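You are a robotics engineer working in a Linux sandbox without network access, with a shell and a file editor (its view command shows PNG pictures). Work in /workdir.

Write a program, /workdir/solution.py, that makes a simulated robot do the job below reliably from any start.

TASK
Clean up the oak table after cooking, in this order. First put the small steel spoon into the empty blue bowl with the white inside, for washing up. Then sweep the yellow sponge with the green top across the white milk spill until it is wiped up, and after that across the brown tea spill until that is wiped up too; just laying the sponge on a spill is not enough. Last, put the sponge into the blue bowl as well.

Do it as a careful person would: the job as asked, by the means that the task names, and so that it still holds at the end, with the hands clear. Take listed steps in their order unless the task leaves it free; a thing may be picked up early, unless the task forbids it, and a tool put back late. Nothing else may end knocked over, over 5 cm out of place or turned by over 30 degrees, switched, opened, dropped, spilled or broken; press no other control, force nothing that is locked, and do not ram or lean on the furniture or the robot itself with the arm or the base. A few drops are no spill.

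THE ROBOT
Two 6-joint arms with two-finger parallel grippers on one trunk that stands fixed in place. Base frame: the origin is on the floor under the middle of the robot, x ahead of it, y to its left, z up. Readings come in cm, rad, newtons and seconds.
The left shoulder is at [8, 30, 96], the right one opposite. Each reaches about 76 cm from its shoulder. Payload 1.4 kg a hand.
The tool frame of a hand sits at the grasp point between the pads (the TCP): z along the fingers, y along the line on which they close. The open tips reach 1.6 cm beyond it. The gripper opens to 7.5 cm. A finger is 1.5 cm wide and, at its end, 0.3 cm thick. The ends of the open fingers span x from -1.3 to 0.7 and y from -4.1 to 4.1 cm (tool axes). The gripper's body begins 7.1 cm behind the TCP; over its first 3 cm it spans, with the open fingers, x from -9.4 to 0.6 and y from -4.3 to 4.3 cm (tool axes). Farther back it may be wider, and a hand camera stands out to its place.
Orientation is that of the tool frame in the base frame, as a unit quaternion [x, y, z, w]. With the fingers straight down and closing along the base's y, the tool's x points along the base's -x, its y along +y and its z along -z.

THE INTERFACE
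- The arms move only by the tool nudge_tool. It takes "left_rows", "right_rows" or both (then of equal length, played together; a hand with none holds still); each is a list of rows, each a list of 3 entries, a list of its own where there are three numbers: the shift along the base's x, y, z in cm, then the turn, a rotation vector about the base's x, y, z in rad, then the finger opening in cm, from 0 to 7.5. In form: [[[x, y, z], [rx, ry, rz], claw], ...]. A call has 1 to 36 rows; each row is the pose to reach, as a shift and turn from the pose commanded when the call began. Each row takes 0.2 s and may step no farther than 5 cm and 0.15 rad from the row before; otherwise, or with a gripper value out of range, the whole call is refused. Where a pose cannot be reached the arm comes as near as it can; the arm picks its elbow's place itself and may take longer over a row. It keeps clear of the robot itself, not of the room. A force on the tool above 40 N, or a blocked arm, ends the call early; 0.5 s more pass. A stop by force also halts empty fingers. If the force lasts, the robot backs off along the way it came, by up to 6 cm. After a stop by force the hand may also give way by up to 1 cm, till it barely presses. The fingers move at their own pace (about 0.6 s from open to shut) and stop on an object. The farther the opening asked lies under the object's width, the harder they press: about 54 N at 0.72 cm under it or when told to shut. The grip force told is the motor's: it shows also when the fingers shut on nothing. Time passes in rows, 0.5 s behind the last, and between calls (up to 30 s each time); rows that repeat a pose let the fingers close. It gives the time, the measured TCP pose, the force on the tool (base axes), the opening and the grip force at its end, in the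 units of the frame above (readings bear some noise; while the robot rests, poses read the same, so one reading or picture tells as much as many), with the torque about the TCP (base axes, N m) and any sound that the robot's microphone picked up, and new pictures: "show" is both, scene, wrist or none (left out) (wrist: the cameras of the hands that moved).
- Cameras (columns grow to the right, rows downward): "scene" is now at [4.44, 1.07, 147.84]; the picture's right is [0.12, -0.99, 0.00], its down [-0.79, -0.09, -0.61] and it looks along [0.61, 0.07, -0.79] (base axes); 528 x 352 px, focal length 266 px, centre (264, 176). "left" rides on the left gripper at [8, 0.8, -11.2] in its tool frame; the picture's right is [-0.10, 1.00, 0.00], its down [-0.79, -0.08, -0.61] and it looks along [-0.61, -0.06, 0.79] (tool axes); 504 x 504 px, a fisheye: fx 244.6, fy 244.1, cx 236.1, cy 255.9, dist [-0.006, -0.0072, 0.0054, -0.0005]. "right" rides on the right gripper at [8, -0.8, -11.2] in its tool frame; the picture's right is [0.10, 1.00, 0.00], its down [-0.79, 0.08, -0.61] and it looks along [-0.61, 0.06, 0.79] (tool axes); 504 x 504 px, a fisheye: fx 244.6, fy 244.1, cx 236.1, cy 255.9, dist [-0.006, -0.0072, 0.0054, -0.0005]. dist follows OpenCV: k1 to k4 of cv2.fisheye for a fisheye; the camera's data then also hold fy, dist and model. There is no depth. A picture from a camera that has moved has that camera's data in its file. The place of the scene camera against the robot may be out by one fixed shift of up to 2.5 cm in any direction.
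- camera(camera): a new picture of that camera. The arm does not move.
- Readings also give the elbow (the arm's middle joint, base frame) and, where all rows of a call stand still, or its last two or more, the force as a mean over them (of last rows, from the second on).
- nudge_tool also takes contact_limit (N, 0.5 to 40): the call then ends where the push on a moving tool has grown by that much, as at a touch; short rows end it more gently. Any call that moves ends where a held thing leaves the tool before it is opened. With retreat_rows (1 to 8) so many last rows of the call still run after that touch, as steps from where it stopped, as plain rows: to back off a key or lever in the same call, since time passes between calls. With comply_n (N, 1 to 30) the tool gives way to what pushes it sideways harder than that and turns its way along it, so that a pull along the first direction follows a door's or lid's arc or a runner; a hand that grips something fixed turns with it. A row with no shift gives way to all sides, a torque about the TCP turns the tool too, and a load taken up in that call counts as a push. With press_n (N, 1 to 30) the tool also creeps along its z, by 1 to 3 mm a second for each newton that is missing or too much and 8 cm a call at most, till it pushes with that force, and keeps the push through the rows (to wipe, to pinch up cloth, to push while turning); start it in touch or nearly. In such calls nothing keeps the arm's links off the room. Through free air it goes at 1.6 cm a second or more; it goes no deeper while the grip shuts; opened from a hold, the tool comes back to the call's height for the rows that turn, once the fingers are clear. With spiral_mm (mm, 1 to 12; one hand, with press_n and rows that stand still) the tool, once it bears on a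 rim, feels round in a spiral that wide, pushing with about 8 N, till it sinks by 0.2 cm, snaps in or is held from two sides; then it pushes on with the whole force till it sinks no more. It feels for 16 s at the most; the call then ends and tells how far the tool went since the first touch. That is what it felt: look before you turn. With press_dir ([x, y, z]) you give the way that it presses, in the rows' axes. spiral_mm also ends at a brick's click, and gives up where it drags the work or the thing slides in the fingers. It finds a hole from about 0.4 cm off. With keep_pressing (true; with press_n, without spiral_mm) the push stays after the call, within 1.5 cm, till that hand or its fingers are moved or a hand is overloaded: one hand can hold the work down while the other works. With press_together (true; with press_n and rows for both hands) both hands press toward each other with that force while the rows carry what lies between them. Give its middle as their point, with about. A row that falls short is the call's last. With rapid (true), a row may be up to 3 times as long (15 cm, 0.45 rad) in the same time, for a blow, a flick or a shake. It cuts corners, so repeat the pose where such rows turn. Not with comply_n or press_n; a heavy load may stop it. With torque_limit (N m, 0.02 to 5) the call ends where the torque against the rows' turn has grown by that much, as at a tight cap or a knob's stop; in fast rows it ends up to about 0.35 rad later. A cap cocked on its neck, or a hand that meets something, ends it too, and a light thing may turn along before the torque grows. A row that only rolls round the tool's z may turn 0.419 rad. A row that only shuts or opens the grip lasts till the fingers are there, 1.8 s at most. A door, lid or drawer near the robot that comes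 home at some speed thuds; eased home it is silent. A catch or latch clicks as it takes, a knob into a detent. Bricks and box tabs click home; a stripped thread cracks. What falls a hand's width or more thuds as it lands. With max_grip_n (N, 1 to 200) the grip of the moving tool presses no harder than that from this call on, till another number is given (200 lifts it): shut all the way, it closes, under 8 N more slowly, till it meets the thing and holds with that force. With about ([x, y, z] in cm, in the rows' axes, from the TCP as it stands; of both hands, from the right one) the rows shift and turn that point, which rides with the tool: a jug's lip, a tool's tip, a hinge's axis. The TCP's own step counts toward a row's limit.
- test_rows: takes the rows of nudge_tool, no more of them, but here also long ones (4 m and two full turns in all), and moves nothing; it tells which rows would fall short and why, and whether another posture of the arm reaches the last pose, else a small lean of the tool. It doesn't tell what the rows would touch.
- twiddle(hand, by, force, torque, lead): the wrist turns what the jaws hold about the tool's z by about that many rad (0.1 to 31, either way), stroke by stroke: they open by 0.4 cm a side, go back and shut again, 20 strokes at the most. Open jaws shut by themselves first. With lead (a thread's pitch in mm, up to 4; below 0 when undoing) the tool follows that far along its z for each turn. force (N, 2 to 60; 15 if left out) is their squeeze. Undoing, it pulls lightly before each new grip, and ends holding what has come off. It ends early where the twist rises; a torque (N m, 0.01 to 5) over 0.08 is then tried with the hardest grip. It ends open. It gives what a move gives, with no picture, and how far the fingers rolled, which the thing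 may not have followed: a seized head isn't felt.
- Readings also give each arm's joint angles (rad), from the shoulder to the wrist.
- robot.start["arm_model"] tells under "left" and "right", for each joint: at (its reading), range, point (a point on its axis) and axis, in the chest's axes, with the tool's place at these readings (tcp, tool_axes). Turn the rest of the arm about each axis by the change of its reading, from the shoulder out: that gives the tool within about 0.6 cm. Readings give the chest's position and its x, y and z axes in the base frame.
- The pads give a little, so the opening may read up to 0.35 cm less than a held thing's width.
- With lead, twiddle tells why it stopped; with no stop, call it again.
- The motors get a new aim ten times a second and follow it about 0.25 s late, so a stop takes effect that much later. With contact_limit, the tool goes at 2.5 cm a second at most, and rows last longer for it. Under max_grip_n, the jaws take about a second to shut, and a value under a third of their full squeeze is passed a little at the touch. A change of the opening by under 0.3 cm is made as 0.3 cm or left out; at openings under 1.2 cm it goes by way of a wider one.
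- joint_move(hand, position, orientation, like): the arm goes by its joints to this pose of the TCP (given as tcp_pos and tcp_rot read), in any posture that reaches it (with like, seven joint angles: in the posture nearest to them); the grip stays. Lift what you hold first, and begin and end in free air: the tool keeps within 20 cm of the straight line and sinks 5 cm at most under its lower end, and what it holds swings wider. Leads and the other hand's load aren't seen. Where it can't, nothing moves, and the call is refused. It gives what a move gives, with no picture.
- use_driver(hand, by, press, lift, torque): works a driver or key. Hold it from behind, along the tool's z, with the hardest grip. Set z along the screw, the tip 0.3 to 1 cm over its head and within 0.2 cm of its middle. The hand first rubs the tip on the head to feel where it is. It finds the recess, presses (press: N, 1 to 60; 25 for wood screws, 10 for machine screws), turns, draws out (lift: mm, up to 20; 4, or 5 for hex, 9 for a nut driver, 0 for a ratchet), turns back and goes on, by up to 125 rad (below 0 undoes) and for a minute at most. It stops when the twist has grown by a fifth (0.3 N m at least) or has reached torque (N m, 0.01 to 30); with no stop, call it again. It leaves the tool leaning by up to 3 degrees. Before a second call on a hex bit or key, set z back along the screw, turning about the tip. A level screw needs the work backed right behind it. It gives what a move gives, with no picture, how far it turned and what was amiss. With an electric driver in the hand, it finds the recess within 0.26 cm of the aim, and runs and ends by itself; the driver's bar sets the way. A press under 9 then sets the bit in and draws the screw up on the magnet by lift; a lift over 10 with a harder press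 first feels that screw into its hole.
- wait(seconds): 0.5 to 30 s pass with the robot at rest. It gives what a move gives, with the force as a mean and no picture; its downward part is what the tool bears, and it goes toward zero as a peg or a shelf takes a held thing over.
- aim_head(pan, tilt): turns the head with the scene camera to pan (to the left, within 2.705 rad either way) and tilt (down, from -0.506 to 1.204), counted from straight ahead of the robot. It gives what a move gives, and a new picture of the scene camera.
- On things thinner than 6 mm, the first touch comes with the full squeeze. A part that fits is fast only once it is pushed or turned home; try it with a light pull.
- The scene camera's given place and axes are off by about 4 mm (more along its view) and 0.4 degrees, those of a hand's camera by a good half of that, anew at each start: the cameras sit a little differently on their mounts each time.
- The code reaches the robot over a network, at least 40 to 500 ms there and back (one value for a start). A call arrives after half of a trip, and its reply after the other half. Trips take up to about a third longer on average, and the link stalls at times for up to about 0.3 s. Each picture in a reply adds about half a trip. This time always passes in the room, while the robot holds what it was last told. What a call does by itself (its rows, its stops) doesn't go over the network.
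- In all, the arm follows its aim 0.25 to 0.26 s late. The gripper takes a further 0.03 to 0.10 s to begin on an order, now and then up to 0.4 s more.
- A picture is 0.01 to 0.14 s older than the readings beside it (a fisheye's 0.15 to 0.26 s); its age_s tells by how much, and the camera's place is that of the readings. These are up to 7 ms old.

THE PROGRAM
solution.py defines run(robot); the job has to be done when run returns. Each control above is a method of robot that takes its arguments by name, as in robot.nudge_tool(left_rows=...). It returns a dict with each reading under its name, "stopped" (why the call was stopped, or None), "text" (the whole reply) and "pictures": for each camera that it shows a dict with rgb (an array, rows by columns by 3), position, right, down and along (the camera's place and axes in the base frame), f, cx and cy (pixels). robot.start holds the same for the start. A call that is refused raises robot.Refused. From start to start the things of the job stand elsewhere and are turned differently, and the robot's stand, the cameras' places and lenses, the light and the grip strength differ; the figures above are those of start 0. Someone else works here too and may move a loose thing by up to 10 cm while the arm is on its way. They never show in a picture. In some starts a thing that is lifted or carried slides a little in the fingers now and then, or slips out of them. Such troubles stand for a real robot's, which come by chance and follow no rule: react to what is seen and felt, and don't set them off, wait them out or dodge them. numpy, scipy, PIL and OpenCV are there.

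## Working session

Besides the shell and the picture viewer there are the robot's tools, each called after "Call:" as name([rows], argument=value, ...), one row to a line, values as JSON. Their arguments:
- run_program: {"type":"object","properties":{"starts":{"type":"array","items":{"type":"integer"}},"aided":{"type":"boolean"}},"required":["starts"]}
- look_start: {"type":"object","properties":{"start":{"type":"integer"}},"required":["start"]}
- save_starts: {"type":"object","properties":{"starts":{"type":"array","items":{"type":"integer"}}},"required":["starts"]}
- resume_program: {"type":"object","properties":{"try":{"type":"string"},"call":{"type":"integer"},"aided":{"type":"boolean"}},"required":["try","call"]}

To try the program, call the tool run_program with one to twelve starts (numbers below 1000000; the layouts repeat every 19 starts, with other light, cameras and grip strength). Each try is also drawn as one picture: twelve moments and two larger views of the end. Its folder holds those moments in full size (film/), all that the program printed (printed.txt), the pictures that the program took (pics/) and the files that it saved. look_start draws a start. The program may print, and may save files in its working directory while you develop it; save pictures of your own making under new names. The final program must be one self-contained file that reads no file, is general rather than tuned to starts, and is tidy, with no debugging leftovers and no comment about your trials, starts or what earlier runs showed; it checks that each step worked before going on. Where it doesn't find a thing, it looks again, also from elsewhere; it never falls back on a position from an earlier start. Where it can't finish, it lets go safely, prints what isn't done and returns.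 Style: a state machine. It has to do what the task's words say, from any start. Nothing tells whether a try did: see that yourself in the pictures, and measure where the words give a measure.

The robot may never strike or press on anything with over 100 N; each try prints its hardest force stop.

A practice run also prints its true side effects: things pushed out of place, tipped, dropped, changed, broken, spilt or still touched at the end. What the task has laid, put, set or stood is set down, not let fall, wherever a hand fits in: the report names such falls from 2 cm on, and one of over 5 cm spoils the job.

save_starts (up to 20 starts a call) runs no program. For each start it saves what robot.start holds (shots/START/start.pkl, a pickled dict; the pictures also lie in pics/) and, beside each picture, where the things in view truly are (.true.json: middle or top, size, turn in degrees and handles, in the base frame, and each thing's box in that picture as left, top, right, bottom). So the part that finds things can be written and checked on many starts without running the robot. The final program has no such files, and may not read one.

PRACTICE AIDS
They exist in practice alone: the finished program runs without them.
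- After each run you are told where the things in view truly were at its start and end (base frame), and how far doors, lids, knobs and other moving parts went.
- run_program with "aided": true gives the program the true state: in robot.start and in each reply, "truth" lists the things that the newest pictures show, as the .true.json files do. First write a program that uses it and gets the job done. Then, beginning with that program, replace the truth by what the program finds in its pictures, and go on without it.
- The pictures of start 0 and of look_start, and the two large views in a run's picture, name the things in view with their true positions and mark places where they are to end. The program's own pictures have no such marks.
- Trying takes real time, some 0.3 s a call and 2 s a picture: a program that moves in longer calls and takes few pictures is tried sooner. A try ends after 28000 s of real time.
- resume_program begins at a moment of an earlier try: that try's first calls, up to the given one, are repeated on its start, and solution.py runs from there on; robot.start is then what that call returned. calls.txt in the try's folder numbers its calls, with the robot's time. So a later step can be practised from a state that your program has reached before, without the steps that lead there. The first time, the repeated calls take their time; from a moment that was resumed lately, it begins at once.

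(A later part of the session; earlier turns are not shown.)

View /workdir/runs/020_start74/film.png

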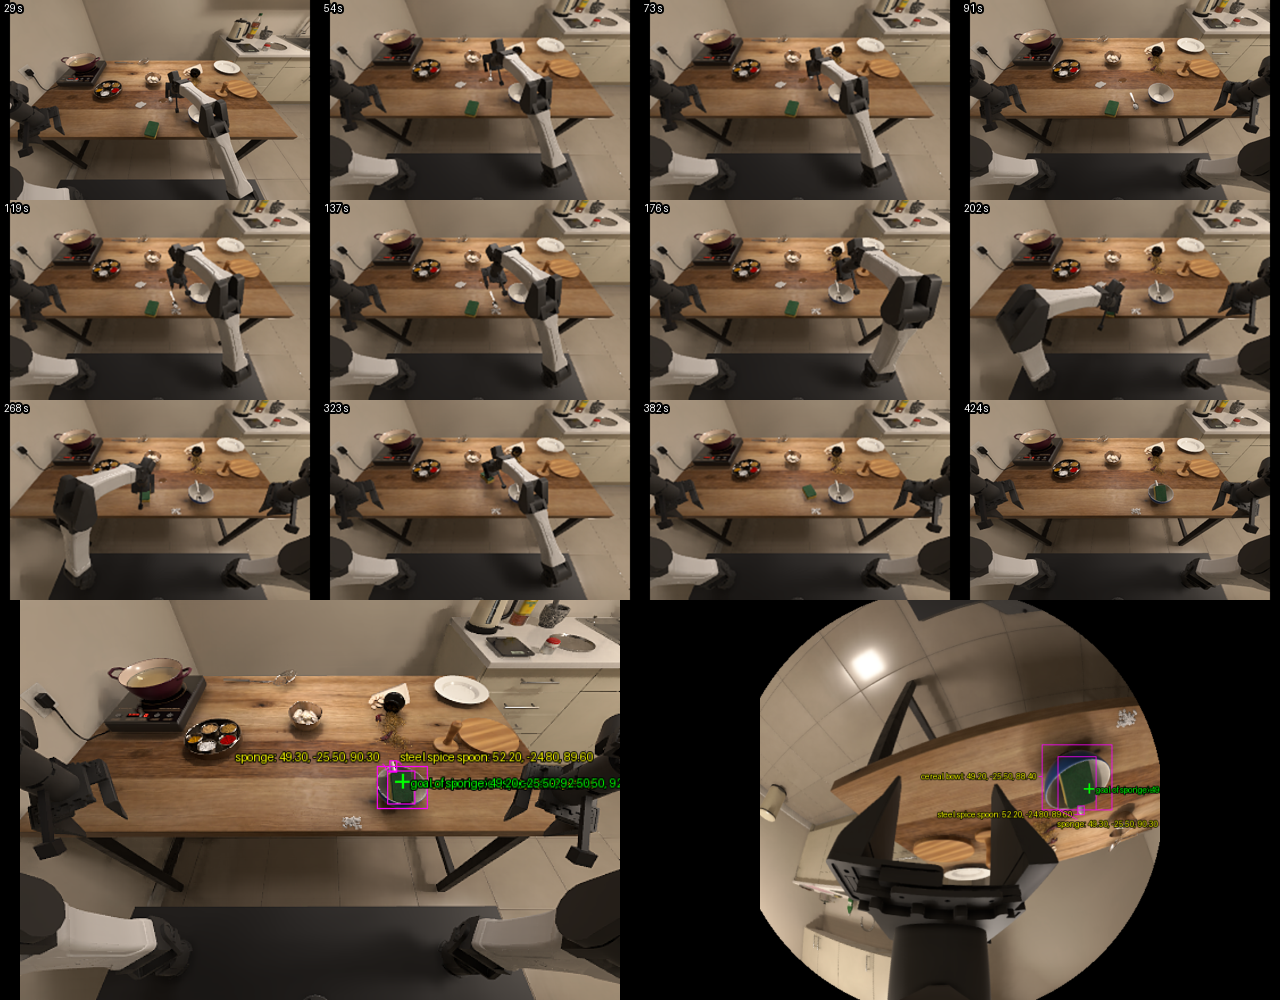

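```bash
cd /workdir/dev; ls; wc -l p*.py; cat p0_head.py p1_vision.py
```

```text
build.sh
common.py
devwrap.py
ds.py
ends.py
ev.py
exp1.py
exp2.py
exp3.py
exp4.py
exp5.py
explib.py
kin.py
lib.py
mc.py
mkexp.sh
mont.py
p0_head.py
p1_vision.py
p2_arm.py
p3_plan.py
p4_job.py
pics.py
sp.py
spv.py
sub.py
t1.py
t10.py
t11.py
t12.py
t13.py
t14.py
t15.py
t16.py
t17.py
t18.py
t19.py
t2.py
t20.py
t21.py
t22.py
t23.py
t24.py
t3.py
t4.py
t5.py
t6.py
t7.py
t8.py
t9.py
th.py
tp.py
tv.py
x1.py
  114 p0_head.py
  406 p1_vision.py
  284 p2_arm.py
  180 p3_plan.py
  329 p4_job.py
   14 pics.py
 1327 total
"""Clean up the table: spoon into the bowl, wipe up the milk, then the tea, sponge into the bowl.

A state machine. SURVEY looks at the table with both hands parked and picks the next open step;
the other states each do one move of that step, check it, and lead back to SURVEY.
Lengths are in cm and angles in rad, in the base frame. A hand pose is (x, y, z, heading, lean):
the fingers close level, across the heading, and lean from straight down toward the heading.
"""
from collections import Counter
from contextlib import suppress
from dataclasses import dataclass, replace
from enum import Enum, auto

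import cv2
import numpy as np
from scipy.ndimage import map_coordinates
from scipy.optimize import least_squares
from scipy.spatial import ConvexHull
from scipy.spatial.transform import Rotation

STEPS = {"spoon": "put the spoon into the bowl", "milk": "wipe up the milk",
         "tea": "wipe up the tea", "sponge": "put the sponge into the bowl"}
SPILLS = ("milk", "tea")
HEAD_POSES = ((0.0, 0.95), (0.0, 0.8), (0.35, 0.9), (-0.35, 0.9), (0.0, 1.15))

TABLE = 85.0                            # nominal height of the top; touch and sight refine it
ZONE = ((20.0, 80.0), (-58.0, 50.0))    # x and y range that the hands can work in
BOWL_RADIUS, BOWL_HEIGHT = 7.4, 6.8
SPONGE_LENGTH, SPONGE_WIDTH, SPONGE_HEIGHT = 9.0, 6.0, 3.2
SPONGE_PAD = 0.7                        # thickness of the green top
SPOON_LENGTH = 14.0
HANDLE, SPOON_ENDS = 2.3, (-4.6, 5.0)   # places to grip the spoon, from its middle
OAK = (0.26, 0.33)                      # log of red over green, and of green over blue
OPEN = 7.5                              # widest opening of the fingers
TIPS = 1.6                              # height of the TCP when the finger tips touch the table
CRUISE, CARRY = 15.0, 2.5               # heights over the table: of an empty hand, of what is carried
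MAX_LEAN = 0.79                         # beyond this the hand's camera comes too near the table
STROKE, LANE = 9, 1.6                   # a wipe goes this far to each side of a spill, in lanes this far apart
WIPE_FORCE = 3
HOPELESS = -0.2                         # the ease below which a pose is not tried
GENTLE_GRIP, SPONGE_GRIP, FULL_GRIP = 3, 8, 200
CAMERA_BALLS = np.array([[4, 0, -11, 2], [8, 0, -11.2, 2.8]])
UP = np.array([0.0, 0.0, 1.0])


class Setback(Exception):
    """A move did not work out: make the hands safe and look again."""


class Stuck(Exception):
    """The job cannot be carried on."""


@dataclass
class Thing:
    """Where something lies: its middle on the table top, and the way its length points.

    A spoon's yaw points to the end of its handle. A sponge on its side has its green face to the right.
    """
    at: np.ndarray
    yaw: float = 0.0
    on_side: bool = False
    in_bowl: bool = False


# ---------------------------------------------------------------- geometry

def wrap(angle):
    return (angle + np.pi) % (2 * np.pi) - np.pi


def bearing(angle):
    """Level unit vectors at these angles from the base's x."""
    angle = np.asarray(angle, float)
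    return np.stack([np.cos(angle), np.sin(angle), np.zeros_like(angle)], -1)


def azimuth(vector):
    return np.arctan2(vector[..., 1], vector[..., 0])


def apart(a, b):
    """Level distance."""
    return np.linalg.norm((a - b)[..., :2], axis=-1)


def on_table(x, y):
    return np.array([x, y, TABLE])


def ring(radius, count):
    return radius * bearing(np.arange(count) * 2 * np.pi / count)


def laid_out(points, at, yaw):
    """Points of a thing's own frame, for the thing at these places and yaws: shape (..., points, 3)."""
    along, across = bearing(yaw)[..., None, :], bearing(yaw + np.pi / 2)[..., None, :]
    return at[..., None, :] + points[:, :1] * along + points[:, 1:2] * across + points[:, 2:] * UP


def rounded_box(length, width, heights, corner):
    """Points whose hull is an upright box with rounded corners."""
    angles = (np.arange(4)[:, None] + np.linspace(0, 1, 5)).ravel() * np.pi / 2
    signs = np.repeat([[1, 1, 0], [-1, 1, 0], [-1, -1, 0], [1, -1, 0]], 5, axis=0)
    outline = signs * [length / 2 - corner, width / 2 - corner, 0] + corner * bearing(angles)
    return np.vstack([outline + height * UP for height in heights])


def spoon_shapes():
    """Points whose hulls are the spoon's head, heaped with salt, and its handle."""
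    oval = ring(1.0, 24)
    oval = np.sign(oval) * np.abs(oval) ** 0.75 * [2.25, 1.67, 0]
    head = np.vstack([oval * share + [-4.75, 0, height] for share, height in ((0.37, 0.2), (1, 0.9), (0.3, 1.65))])
    side = np.array([[-2.7, 0.32, 1.27], [2.4, 0.69, 0.8], [6.3, 0.79, 0.23], [7, 0.45, 0.23]])
    return head, np.vstack([side, side * [1, -1, 1]])
# ---------------------------------------------------------------- pictures

class View:
    """One picture with its camera. A hand camera's view also has the hand's place and axes."""

    def __init__(self, picture, tcp=None, tool=None):
        self.rgb = picture["rgb"].astype(np.float32)
        self.position = np.array(picture["position"], float)
        self.axes = np.array([picture["right"], picture["down"], picture["along"]], float)
        self.focal = np.array([picture["f"], picture.get("fy", picture["f"])])
        self.centre = np.array([picture["cx"], picture["cy"]]) - 0.5
        self.tcp, self.tool = tcp, tool
        self.angles = np.linspace(0, 1.35, 400)
        if picture.get("model") == "fisheye":
            self.radii = self.angles * np.polyval([*picture["dist"][::-1], 1], self.angles ** 2)
        else:
            self.radii = np.tan(self.angles)
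        rows, columns = np.indices(self.rgb.shape[:2])
        self.rays = self.rays_at(np.stack([columns, rows], -1))
        self.clear = np.ones(rows.shape, bool) if tcp is None else self.past_the_hand()
        self.balance()

    def balance(self):
        """Take out the colour cast, with the table's oak as the known colour."""
        colours, spots = Colours(self.rgb), self.hit(self.rays, TABLE)
        oak = self.clear & (colours.bright > 4) & (apart(spots, on_table(55, 0)) < 25)
        oak &= (np.abs(colours.red - OAK[0]) < 0.2) & (np.abs(colours.yellow - OAK[1]) < 0.2)
        if oak.sum() > 2000:
            cast = np.median(colours.red[oak]) - OAK[0], 0, OAK[1] - np.median(colours.yellow[oak])
            self.rgb *= np.exp(-np.array(cast, np.float32))

    def project(self, points):
        local = (points - self.position) @ self.axes.T
        off_axis = np.linalg.norm(local[..., :2], axis=-1) + 1e-9
        radius = np.interp(np.arctan2(off_axis, local[..., 2]), self.angles, self.radii)
        return self.centre + self.focal * local[..., :2] * (radius / off_axis)[..., None]

    def rays_at(self, pixels):
        offset = (pixels - self.centre) / self.focal
        radius = np.linalg.norm(offset, axis=-1, keepdims=True) + 1e-9
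        angle = np.interp(radius, self.radii, self.angles)
        return np.concatenate([offset / radius * np.sin(angle), np.cos(angle)], -1) @ self.axes

    def hit(self, rays, height):
        """Where rays meet the level plane at this height."""
        return self.position + rays * (height - self.position[2]) / np.minimum(rays[..., 2:], -0.02)

    def past_the_hand(self):
        """The pixels inside the lens's circle that the open fingers and the gripper leave free."""
        rays, eye = self.rays @ self.tool, (self.position - self.tcp) @ self.tool
        level = eye + rays * (1.8 - eye[2]) / np.maximum(rays[..., 2:], 0.02)
        between = (np.abs(level[..., 1]) < 3.2) & (level[..., 0] > -9)
        return ((level[..., 0] > 1.0) | between) & (self.rays @ self.axes[2] > np.cos(1.02))


class Colours:
    """Colour maps that shade changes little: log ratios of the channels."""

    def __init__(self, rgb):
        logs = np.log(np.maximum(rgb, 0) + 5)
        self.red = logs[..., 0] - logs[..., 1]
        self.yellow = logs[..., 1] - logs[..., 2]
        self.white = logs.min(-1)
        self.bright = logs.max(-1)
        self.tint = np.abs(self.red - 0.05) + np.abs(self.yellow - 0.1)


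class TopView(Colours):
    """A picture redrawn from straight above, true to scale at one height."""

    def __init__(self, view, height, zone=ZONE, step=0.25):
        self.corner, self.step = np.array([zone[0][0], zone[1][0]]), step
        x, y = np.meshgrid(np.arange(*zone[0], step), np.arange(*zone[1], step), indexing="ij")
        self.points = np.stack([x, y, np.full_like(x, TABLE)], -1)
        u, v = np.moveaxis(view.project(self.points + (height - TABLE) * UP).astype(np.float32), -1, 0)
        self.seen = cv2.remap(view.clear.astype(np.uint8), u, v, cv2.INTER_NEAREST) > 0
        rgb = cv2.remap(cv2.GaussianBlur(view.rgb, (0, 0), 0.7), u, v, cv2.INTER_LINEAR)
        rgb[~self.seen] = np.median(rgb[self.seen], axis=0) if self.seen.any() else 0
        super().__init__(rgb)

    def sample(self, values, points, order=0):
        """The map's values at these points; beyond its border, masks are false and the rest goes on unchanged."""
        cells = np.moveaxis((points[..., :2] - self.corner) / self.step, -1, 0)
        return map_coordinates(values, cells, order=order, mode="constant" if values.dtype == bool else "nearest")

    def smooth(self, values, sigma):
        return cv2.GaussianBlur(values.astype(np.float32), (0, 0), sigma / self.step)

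    def wood(self):
        """Cells with the colour of the table top."""
        warm = self.seen & (self.tint > 0.3) & (self.red > 0.15)
        like = self.seen & (self.tint > 0.17)
        for values, spread in ((self.red, 0.22), (self.yellow, 0.3), (self.bright, 0.7)):
            like &= np.abs(values - np.median(values[warm] if warm.any() else values)) < spread
        return like


def around(at, half):
    return (at[0] - half, at[0] + half), (at[1] - half, at[1] + half)


@dataclass
class Fit:
    """A thing fitted to a picture, with the hand's true tilt and rise against its readings."""
    thing: Thing
    tilt: float = 0.0
    rise: float = 0.0
    misfit: float = 0.0
    cost: float = 0.0


def fit_outlines(view, outlines, guess):
    """Fit a thing to outlines: pairs of (rays through the outline, points of each convex part within it)."""
    pivot = view.position if view.tcp is None else view.tcp
    loose = np.array([30, 30, 3] + ([0.005, 0.005, 1.0] if view.tcp is None else [0.06, 0.06, 0.6]))
    start = np.array([guess.at[0], guess.at[1], guess.yaw, 0, 0, 0])
    ahead = outlines[0][0].mean(0)
    frame = Rotation.align_vectors([UP], [ahead])[0]

    def flat(rays):
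        rays = frame.apply(rays)
        return view.focal[0] * rays[:, :2] / np.maximum(rays[:, 2:], 1e-3)

    def gaps(p):
        turn = Rotation.from_rotvec([p[3], p[4], 0])
        eye = pivot + turn.apply(view.position - pivot) + p[5] * UP

        def outside(pixels, part):
            rays = turn.inv().apply(laid_out(part, on_table(p[0], p[1]), p[2]) - eye)
            sides = ConvexHull(flat(rays), qhull_options="QJ").equations
            return (pixels @ sides[:, :2].T + sides[:, 2]).max(1)

        return np.concatenate([np.min([outside(pixels, part) for part in parts], 0) for pixels, parts in seen])

    def residuals(p, scale):
        gap = gaps(p)
        robust = np.sign(gap) * scale * np.sqrt(np.log1p((gap / scale) ** 2))
        return np.concatenate([robust * np.sqrt(20 / len(gap)), (p - start) / loose])

    seen = [(flat(rays), parts) for rays, parts in outlines]
    best = start
    for scale in (20.0, 2.0):
        best = least_squares(residuals, best, args=(scale,), x_scale=[1, 1, 0.1, 0.05, 0.05, 0.5],
                             method="lm", max_nfev=300).x
    return Fit(replace(guess, at=on_table(best[0], best[1]), yaw=best[2]), np.hypot(*best[3:5]), best[5],
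               np.percentile(np.abs(gaps(best)), 70), (residuals(best, 2.0) ** 2).sum())


def outline_rays(view, mask, window):
    """Rays through the border of a mask's large parts, except where they run out of the window."""
    fine = cv2.resize(mask.astype(np.float32), None, fx=3, fy=3, interpolation=cv2.INTER_LINEAR)
    contours, _ = cv2.findContours((fine > 0.5).astype(np.uint8), cv2.RETR_EXTERNAL, cv2.CHAIN_APPROX_NONE)
    if not contours:
        return np.zeros((0, 3))
    longest = max(len(contour) for contour in contours)
    pixels = (np.vstack([contour for contour in contours if len(contour) > 0.25 * longest])[:, 0] - 1) / 3
    free = cv2.erode(window.astype(np.uint8), np.ones((5, 5), np.uint8), borderValue=0)
    columns, rows = np.clip(pixels, 0, None).astype(int).T
    pixels = pixels[free[rows, columns] > 0]
    return view.rays_at(pixels[::max(1, len(pixels) // 120)])


def find_sponge(view, bowl=None):
    """The yellow and green blob of a sponge's size, fitted lying flat or on its side."""
    rgb = cv2.GaussianBlur(view.rgb, (0, 0), 0.7)
    colours = Colours(rgb)
    spots = view.hit(view.rays, TABLE + SPONGE_HEIGHT)
    area = ((spots - view.position) ** 2).sum(-1) / view.focal.prod()
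    inside = view.clear & (colours.bright > 2.9)
    for axis, (low, high) in enumerate(ZONE):
        inside &= (spots[..., axis] > low - 10) & (spots[..., axis] < high)
    green = inside & (colours.red < -0.02) & (colours.yellow - colours.red > 0.16)
    both = green | inside & (colours.yellow - colours.red > 0.4)
    both = cv2.morphologyEx(both.astype(np.uint8), cv2.MORPH_OPEN, np.ones((3, 3), np.uint8))
    count, labels = cv2.connectedComponents(both)
    deep_green = green & (colours.red < -0.06) & (colours.yellow - colours.red > 0.25)
    sizes, greens = (np.bincount(labels.ravel(), (area * mask).ravel(), count) for mask in (both, deep_green))
    greens[(sizes < 10) | (sizes > 130)] = 0
    if greens.max() < 0.6:
        return None
    whole = labels == greens.argmax()
    green &= whole
    if bowl is not None and apart(view.hit(view.rays[whole].mean(0), TABLE + BOWL_HEIGHT), bowl.at) < 5.5:
        return Fit(Thing(bowl.at, in_bowl=True))

    def guess(mask):
        (x, y), (a, b), angle = cv2.minAreaRect(spots[mask][:, :2].astype(np.float32))
        return Thing(on_table(x, y), np.radians(angle) + (np.pi / 2 if b > a else 0))

    outline = outline_rays(view, whole, view.clear)
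    if len(outline) < 20:
        return None
    box = rounded_box(SPONGE_LENGTH, SPONGE_WIDTH, (0, SPONGE_HEIGHT), 0.6)
    flat = (outline, [box])
    fits = []
    if green.sum() > 0.3 * whole.sum():
        pad = rounded_box(SPONGE_LENGTH, SPONGE_WIDTH, (SPONGE_HEIGHT - SPONGE_PAD, SPONGE_HEIGHT), 0.6)
        fits.append(fit_outlines(view, [flat, (outline_rays(view, green, view.clear), [pad])], guess(green)))
    if not fits or fits[0].misfit > 2.0:
        upright = (outline, [box[:, [0, 2, 1]] + [0, -SPONGE_HEIGHT / 2, SPONGE_WIDTH / 2]])
        for turn in np.arange(4) * np.pi / 4:
            first = replace(guess(whole), yaw=guess(whole).yaw + turn)
            fits.append(fit_outlines(view, [flat], first))
            fits.append(fit_outlines(view, [upright], replace(first, on_side=True)))
    best = min(fits, key=lambda fit: fit.misfit)
    if best.thing.on_side:
        to_green = view.rays[green].mean(0) - view.rays[whole].mean(0)
        best.thing.yaw += np.pi * (to_green @ bearing(best.thing.yaw + np.pi / 2) > 0)
    return best if best.misfit < 4.0 else None


def find_bowl(view, zone=ZONE, least=0.4):
    """The white disc of the rim's size with some blue at its border."""
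    spokes = ring(1.0, 48)

    def best_disc(height):
        top = TopView(view, TABLE + height, zone)
        white = top.smooth(top.white - 2 * np.minimum(top.tint, 0.4), 0.25)
        centres = top.points[::2, ::2].reshape(-1, 1, 3)
        inner, rim, outer = (top.sample(white, centres + (BOWL_RADIUS + d) * spokes) for d in (-0.9, -0.2, 0.9))
        scores = np.clip(np.maximum(inner, rim) - outer, 0, 0.6).mean(1) / 0.6
        return scores.max(), centres[scores.argmax(), 0], height, top

    doubts = (0,) if view.tcp is None else (-1.2, 0, 1.2, 2.4)
    score, centre, height, top = max((best_disc(BOWL_HEIGHT + doubt) for doubt in doubts), key=lambda disc: disc[0])
    if score < least:
        return None
    border = centre + np.vstack([ring(radius, 90) for radius in np.arange(6.5, 11, 0.25)])
    if view.tcp is None and (top.sample(top.red + top.yellow, border) < 0.12).sum() < 5:
        return None
    radii = np.arange(-1.4, 1.4, 0.05) + BOWL_RADIUS
    points = centre + height * UP + radii[:, None, None] * spokes
    pixels = view.project(points)[..., ::-1]
    whiteness = Colours(cv2.GaussianBlur(view.rgb, (0, 0), 0.8))
    profile = map_coordinates(np.exp(whiteness.white), np.moveaxis(pixels, -1, 0), order=1, mode="nearest")
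    steps = profile[:-4] - profile[4:]
    edge = points[steps.argmax(0) + 2, np.arange(len(spokes))]
    beyond = profile[np.minimum(steps.argmax(0) + 8, len(radii) - 1), np.arange(len(spokes))]
    rays = (edge - view.position)[profile.max(0) > 1.4 * beyond]
    if len(rays) < 16:
        return None
    rays /= np.linalg.norm(rays, axis=1, keepdims=True)
    DBG('bowl score', score, height)
    return fit_outlines(view, [(rays, [ring(BOWL_RADIUS, 72) + BOWL_HEIGHT * UP])], Thing(centre))


def off_bowl(view, rays, bowl):
    """How far rays pass outside the bowl, taken as half a ball; below 0 they meet it."""
    rays, middle = rays / np.linalg.norm(rays, axis=-1, keepdims=True), bowl.at + BOWL_HEIGHT * UP
    to_rim = (middle[2] - view.position[2]) / np.minimum(rays[..., 2], -0.02)
    nearest = view.position + rays * np.maximum(rays @ (middle - view.position), to_rim)[..., None]
    return np.linalg.norm(nearest - middle, axis=-1) - BOWL_RADIUS


def shows_bowl(view, bowl):
    """Whether a view from very near has no wood where the bowl should be, and no blue or white just beyond it."""
    colours, outside = Colours(cv2.GaussianBlur(view.rgb, (0, 0), 1.0)), off_bowl(view, view.rays, bowl)
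    inside, beyond = outside < -1.2, view.clear & (outside > 1.5) & (outside < 5)
    wood = (colours.red > 0.18) & (np.abs(colours.yellow - colours.red - 0.07) < 0.2) & (colours.bright > 3.3)
    white = (colours.tint < 0.15) & (colours.bright > np.percentile(colours.bright[inside], 80) - 0.3)
    blue = colours.red + colours.yellow < -0.5
    DBG('bowl check', (wood & inside).sum() / inside.sum(), ((blue | white) & beyond).sum() / inside.sum())
    return (wood & inside).sum() + ((blue | white) & beyond).sum() < 0.15 * inside.sum()


def find_spoon(view, zone=ZONE, bowl=None, least=0.55):
    """The grey streak with a wide head that has wood on both sides."""
    top = TopView(view, TABLE + 0.7, zone, 0.2)
    tint, wood = top.smooth(np.minimum(top.tint, 0.6), 0.15), top.smooth(top.wood(), 0.3) > 0.4
    tint[top.smooth(top.white, 0.3) < np.median(top.white) - 0.5] = 0.6
    if bowl is not None:
        tint[off_bowl(view, top.points - view.position, bowl) < 0.5] = 0.6
    stations = np.linspace(0.5 - SPOON_LENGTH / 2, SPOON_LENGTH / 2 - 0.5, 14)
    head = (stations > -6.2) & (stations < -3)
    body, flank = np.where(head, 0.9, 0.1), np.where(stations < -2, 2.7, 1.5)
    probes = np.stack([np.stack([stations, side, 0 * side], -1)
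                       for side in (-flank, -body, 0 * body, body, flank)]).reshape(-1, 3)

    def best_of(centres, yaws, order):
        scores = []
        for yaw in yaws:
            points = laid_out(probes, centres, yaw).reshape(len(centres), 5, -1, 3)
            values = top.sample(tint, points, order)
            contrast = np.minimum(values[:, 0], values[:, 4]) - values[:, 1:4].mean(1)
            free = top.sample(wood, points[:, ::4]).mean(2).min(1)
            scores.append(np.tanh(contrast / 0.25).mean(1) * np.minimum(free / 0.6, 1) ** 2)
        turn, place = np.unravel_index(np.argmax(scores), np.shape(scores))
        return Thing(centres[place], yaws[turn]), scores[turn][place]

    greyer = top.smooth(tint, 1.2) - tint > 0.04
    centres = top.points[::2, ::2][greyer[::2, ::2]]
    if not len(centres):
        return None
    spoon, _ = best_of(centres, np.radians(np.arange(0, 360, 5)), 0)
    nudges = np.stack(np.meshgrid(np.arange(-12, 13) * 0.1, np.arange(-5, 6) * 0.1, [0.0]), -1).reshape(-1, 3)
    spoon, score = best_of(laid_out(nudges, spoon.at, spoon.yaw), spoon.yaw + np.radians(np.arange(-5, 6)), 1)
    DBG('spoon score', score)
    if score < least:
        return None
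    if view.tcp is None:
        return Fit(spoon)
    return outline_spoon(view, spoon) or (Fit(spoon) if score > 0.7 else None)


def outline_spoon(view, line):
    """Fit the spoon to the grey along this line of a close view; ever purer grey, where the wood has a sheen."""
    spots = view.hit(view.rays, TABLE + 0.7) - line.at
    along, across = (np.abs(spots @ bearing(line.yaw + turn)) for turn in (0, np.pi / 2))
    near = view.clear & (along < 16) & (across < 2.6)
    tint = Colours(cv2.GaussianBlur(view.rgb, (0, 0), 0.8)).tint
    tint /= np.percentile(tint[near], 75)
    wood = cv2.erode((near & (tint > 0.7)).astype(np.uint8), np.ones((3, 3), np.uint8)) > 0
    if wood.sum() < 100:
        return None
    brinks = ConvexHull(spots[wood][:, :2], qhull_options="QJ").equations
    near[near] = (spots[near][:, :2] @ brinks[:, :2].T + brinks[:, 2]).max(1) < 0
    guesses = [Thing(line.at + shift * bearing(line.yaw), line.yaw + turn)
               for turn in (0, np.pi) for shift in (0, -3, 3)]
    fits = []
    for limit in (0.55, 0.42, 0.3):
        grey = cv2.morphologyEx((near & (tint < limit)).astype(np.uint8), cv2.MORPH_CLOSE, np.ones((5, 5), np.uint8))
        count, labels = cv2.connectedComponents(grey)
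        on_axis = np.bincount(labels[(labels > 0) & (along < 6) & (across < 0.5)], minlength=count)
        outline = outline_rays(view, on_axis[labels] > 15, near)
        if len(outline) >= 20:
            fits += [fit_outlines(view, [(outline, spoon_shapes())], guess) for guess in guesses]
        if any(fit.misfit < 1.3 for fit in fits):
            break
    return min((fit for fit in fits if fit.misfit < 5), key=lambda fit: fit.cost, default=None)


def shows_spoon(view, bowl):
    """Whether dark steel breaks the even white inside the bowl."""
    top = TopView(view, TABLE + BOWL_HEIGHT, around(bowl.at, 10))
    darker = cv2.morphologyEx(top.white, cv2.MORPH_BLACKHAT, cv2.getStructuringElement(cv2.MORPH_ELLIPSE, (15, 15)))
    area = (darker[apart(top.points, bowl.at) < BOWL_RADIUS - 0.9] > 0.25).sum() * top.step ** 2
    DBG('dark area', area)
    return area > 3.5


def find_front_edge(top):
    """The table's near edge, x = a + b y: the longest line with the bright top beyond it."""
    y = np.arange(-40.0, 40.0)
    lines = np.stack(np.meshgrid(np.arange(ZONE[0][0] + 1, 55, 0.25), np.arange(-0.3, 0.3, 0.01)), -1).reshape(-1, 2)
    points = np.stack(np.broadcast_arrays(lines[:, :1] + lines[:, 1:] * y, y), -1)
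    step = top.sample(top.bright, points + [0.6, 0]) - top.sample(top.bright, points - [0.6, 0])
    return lines[np.clip(step, 0, 0.7).mean(1).argmax()]


@dataclass
class Spill:
    """A puddle: its middle, the table cells that it covers, and how much they differ from the wood."""
    name: str
    at: np.ndarray
    cells: np.ndarray
    depth: float = 1.0
    left: tuple = ()            # what remained after each wipe

    @property
    def gone(self):
        """Whether next to nothing is left, or only a faint mark that another wipe did not change."""
        before, now = (1.0, 1.0, *self.left)[-2:]
        return now < 0.3 or before - 0.1 < now < 0.55

    def remains(self, top):
        """How strongly its worst patch still shows, as a share of what it did at first."""
        tone = top.smooth(cv2.medianBlur(-top.red if self.name == "milk" else top.yellow, 3), 0.5)
        wood = np.median(top.sample(tone, self.at + ring(5.0, 36)))
        return (np.percentile(top.sample(tone, self.cells), 95) - wood) / self.depth


def find_spill(top, name, taken):
    """The smooth patch with the tone of milk or tea that has plain wood all around it, away from taken places."""
    speck = np.ones((5, 5), np.uint8)
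    bright = cv2.morphologyEx(top.bright, cv2.MORPH_OPEN, speck)
    red, yellow = (cv2.morphologyEx(values, cv2.MORPH_CLOSE, speck) for values in (top.red, top.yellow))
    border, disc = ring(4.8, 24), np.vstack([ring(0.7, 4), ring(1.4, 8), ring(2.0, 12)])

    def against_wood(centres, offsets):
        return [top.sample(tone, centres + offsets) - np.median(top.sample(tone, centres + border), -1, keepdims=True)
                for tone in (red, yellow, bright)]

    def likeness(centres, offsets):
        redder, yellower, brighter = against_wood(centres, offsets)
        if name == "milk":
            return np.clip(np.minimum(-(redder + yellower) / 0.2 - 1, brighter / 0.1 + 1.5), 0, 1)
        return np.exp(-((redder - 0.07) / 0.065) ** 2 - ((yellower - 0.19) / 0.12) ** 2 - ((brighter + 0.23) / 0.17) ** 2)

    centres = top.points[::2, ::2].reshape(-1, 1, 3)
    usable = top.sample(top.wood(), centres + border).mean(1) > 0.6
    for place, radius in taken:
        usable &= apart(centres[:, 0], place) > radius
    centres = centres[usable]
    if not len(centres):
        return None
    redder, yellower, brighter = against_wood(centres, border)
    plain = (np.abs(redder) + np.abs(yellower) < 0.15) & (np.abs(brighter) < 0.2)
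    scores = likeness(centres, disc).mean(1) * plain.mean(1)
    centre = centres[scores.argmax(), 0]
    DBG(name + ' score', scores.max(), np.where(apart(centres[:, 0], centre) > 5, scores, 0).max())
    if scores.max() < 0.35:
        return None
    offsets = top.points[apart(top.points, centre) < 4.2] - centre
    cells = centre + offsets[likeness(centre, offsets) > 0.4]
    spill = Spill(name, cells.mean(0), cells)
    return replace(spill, depth=spill.remains(top))
```

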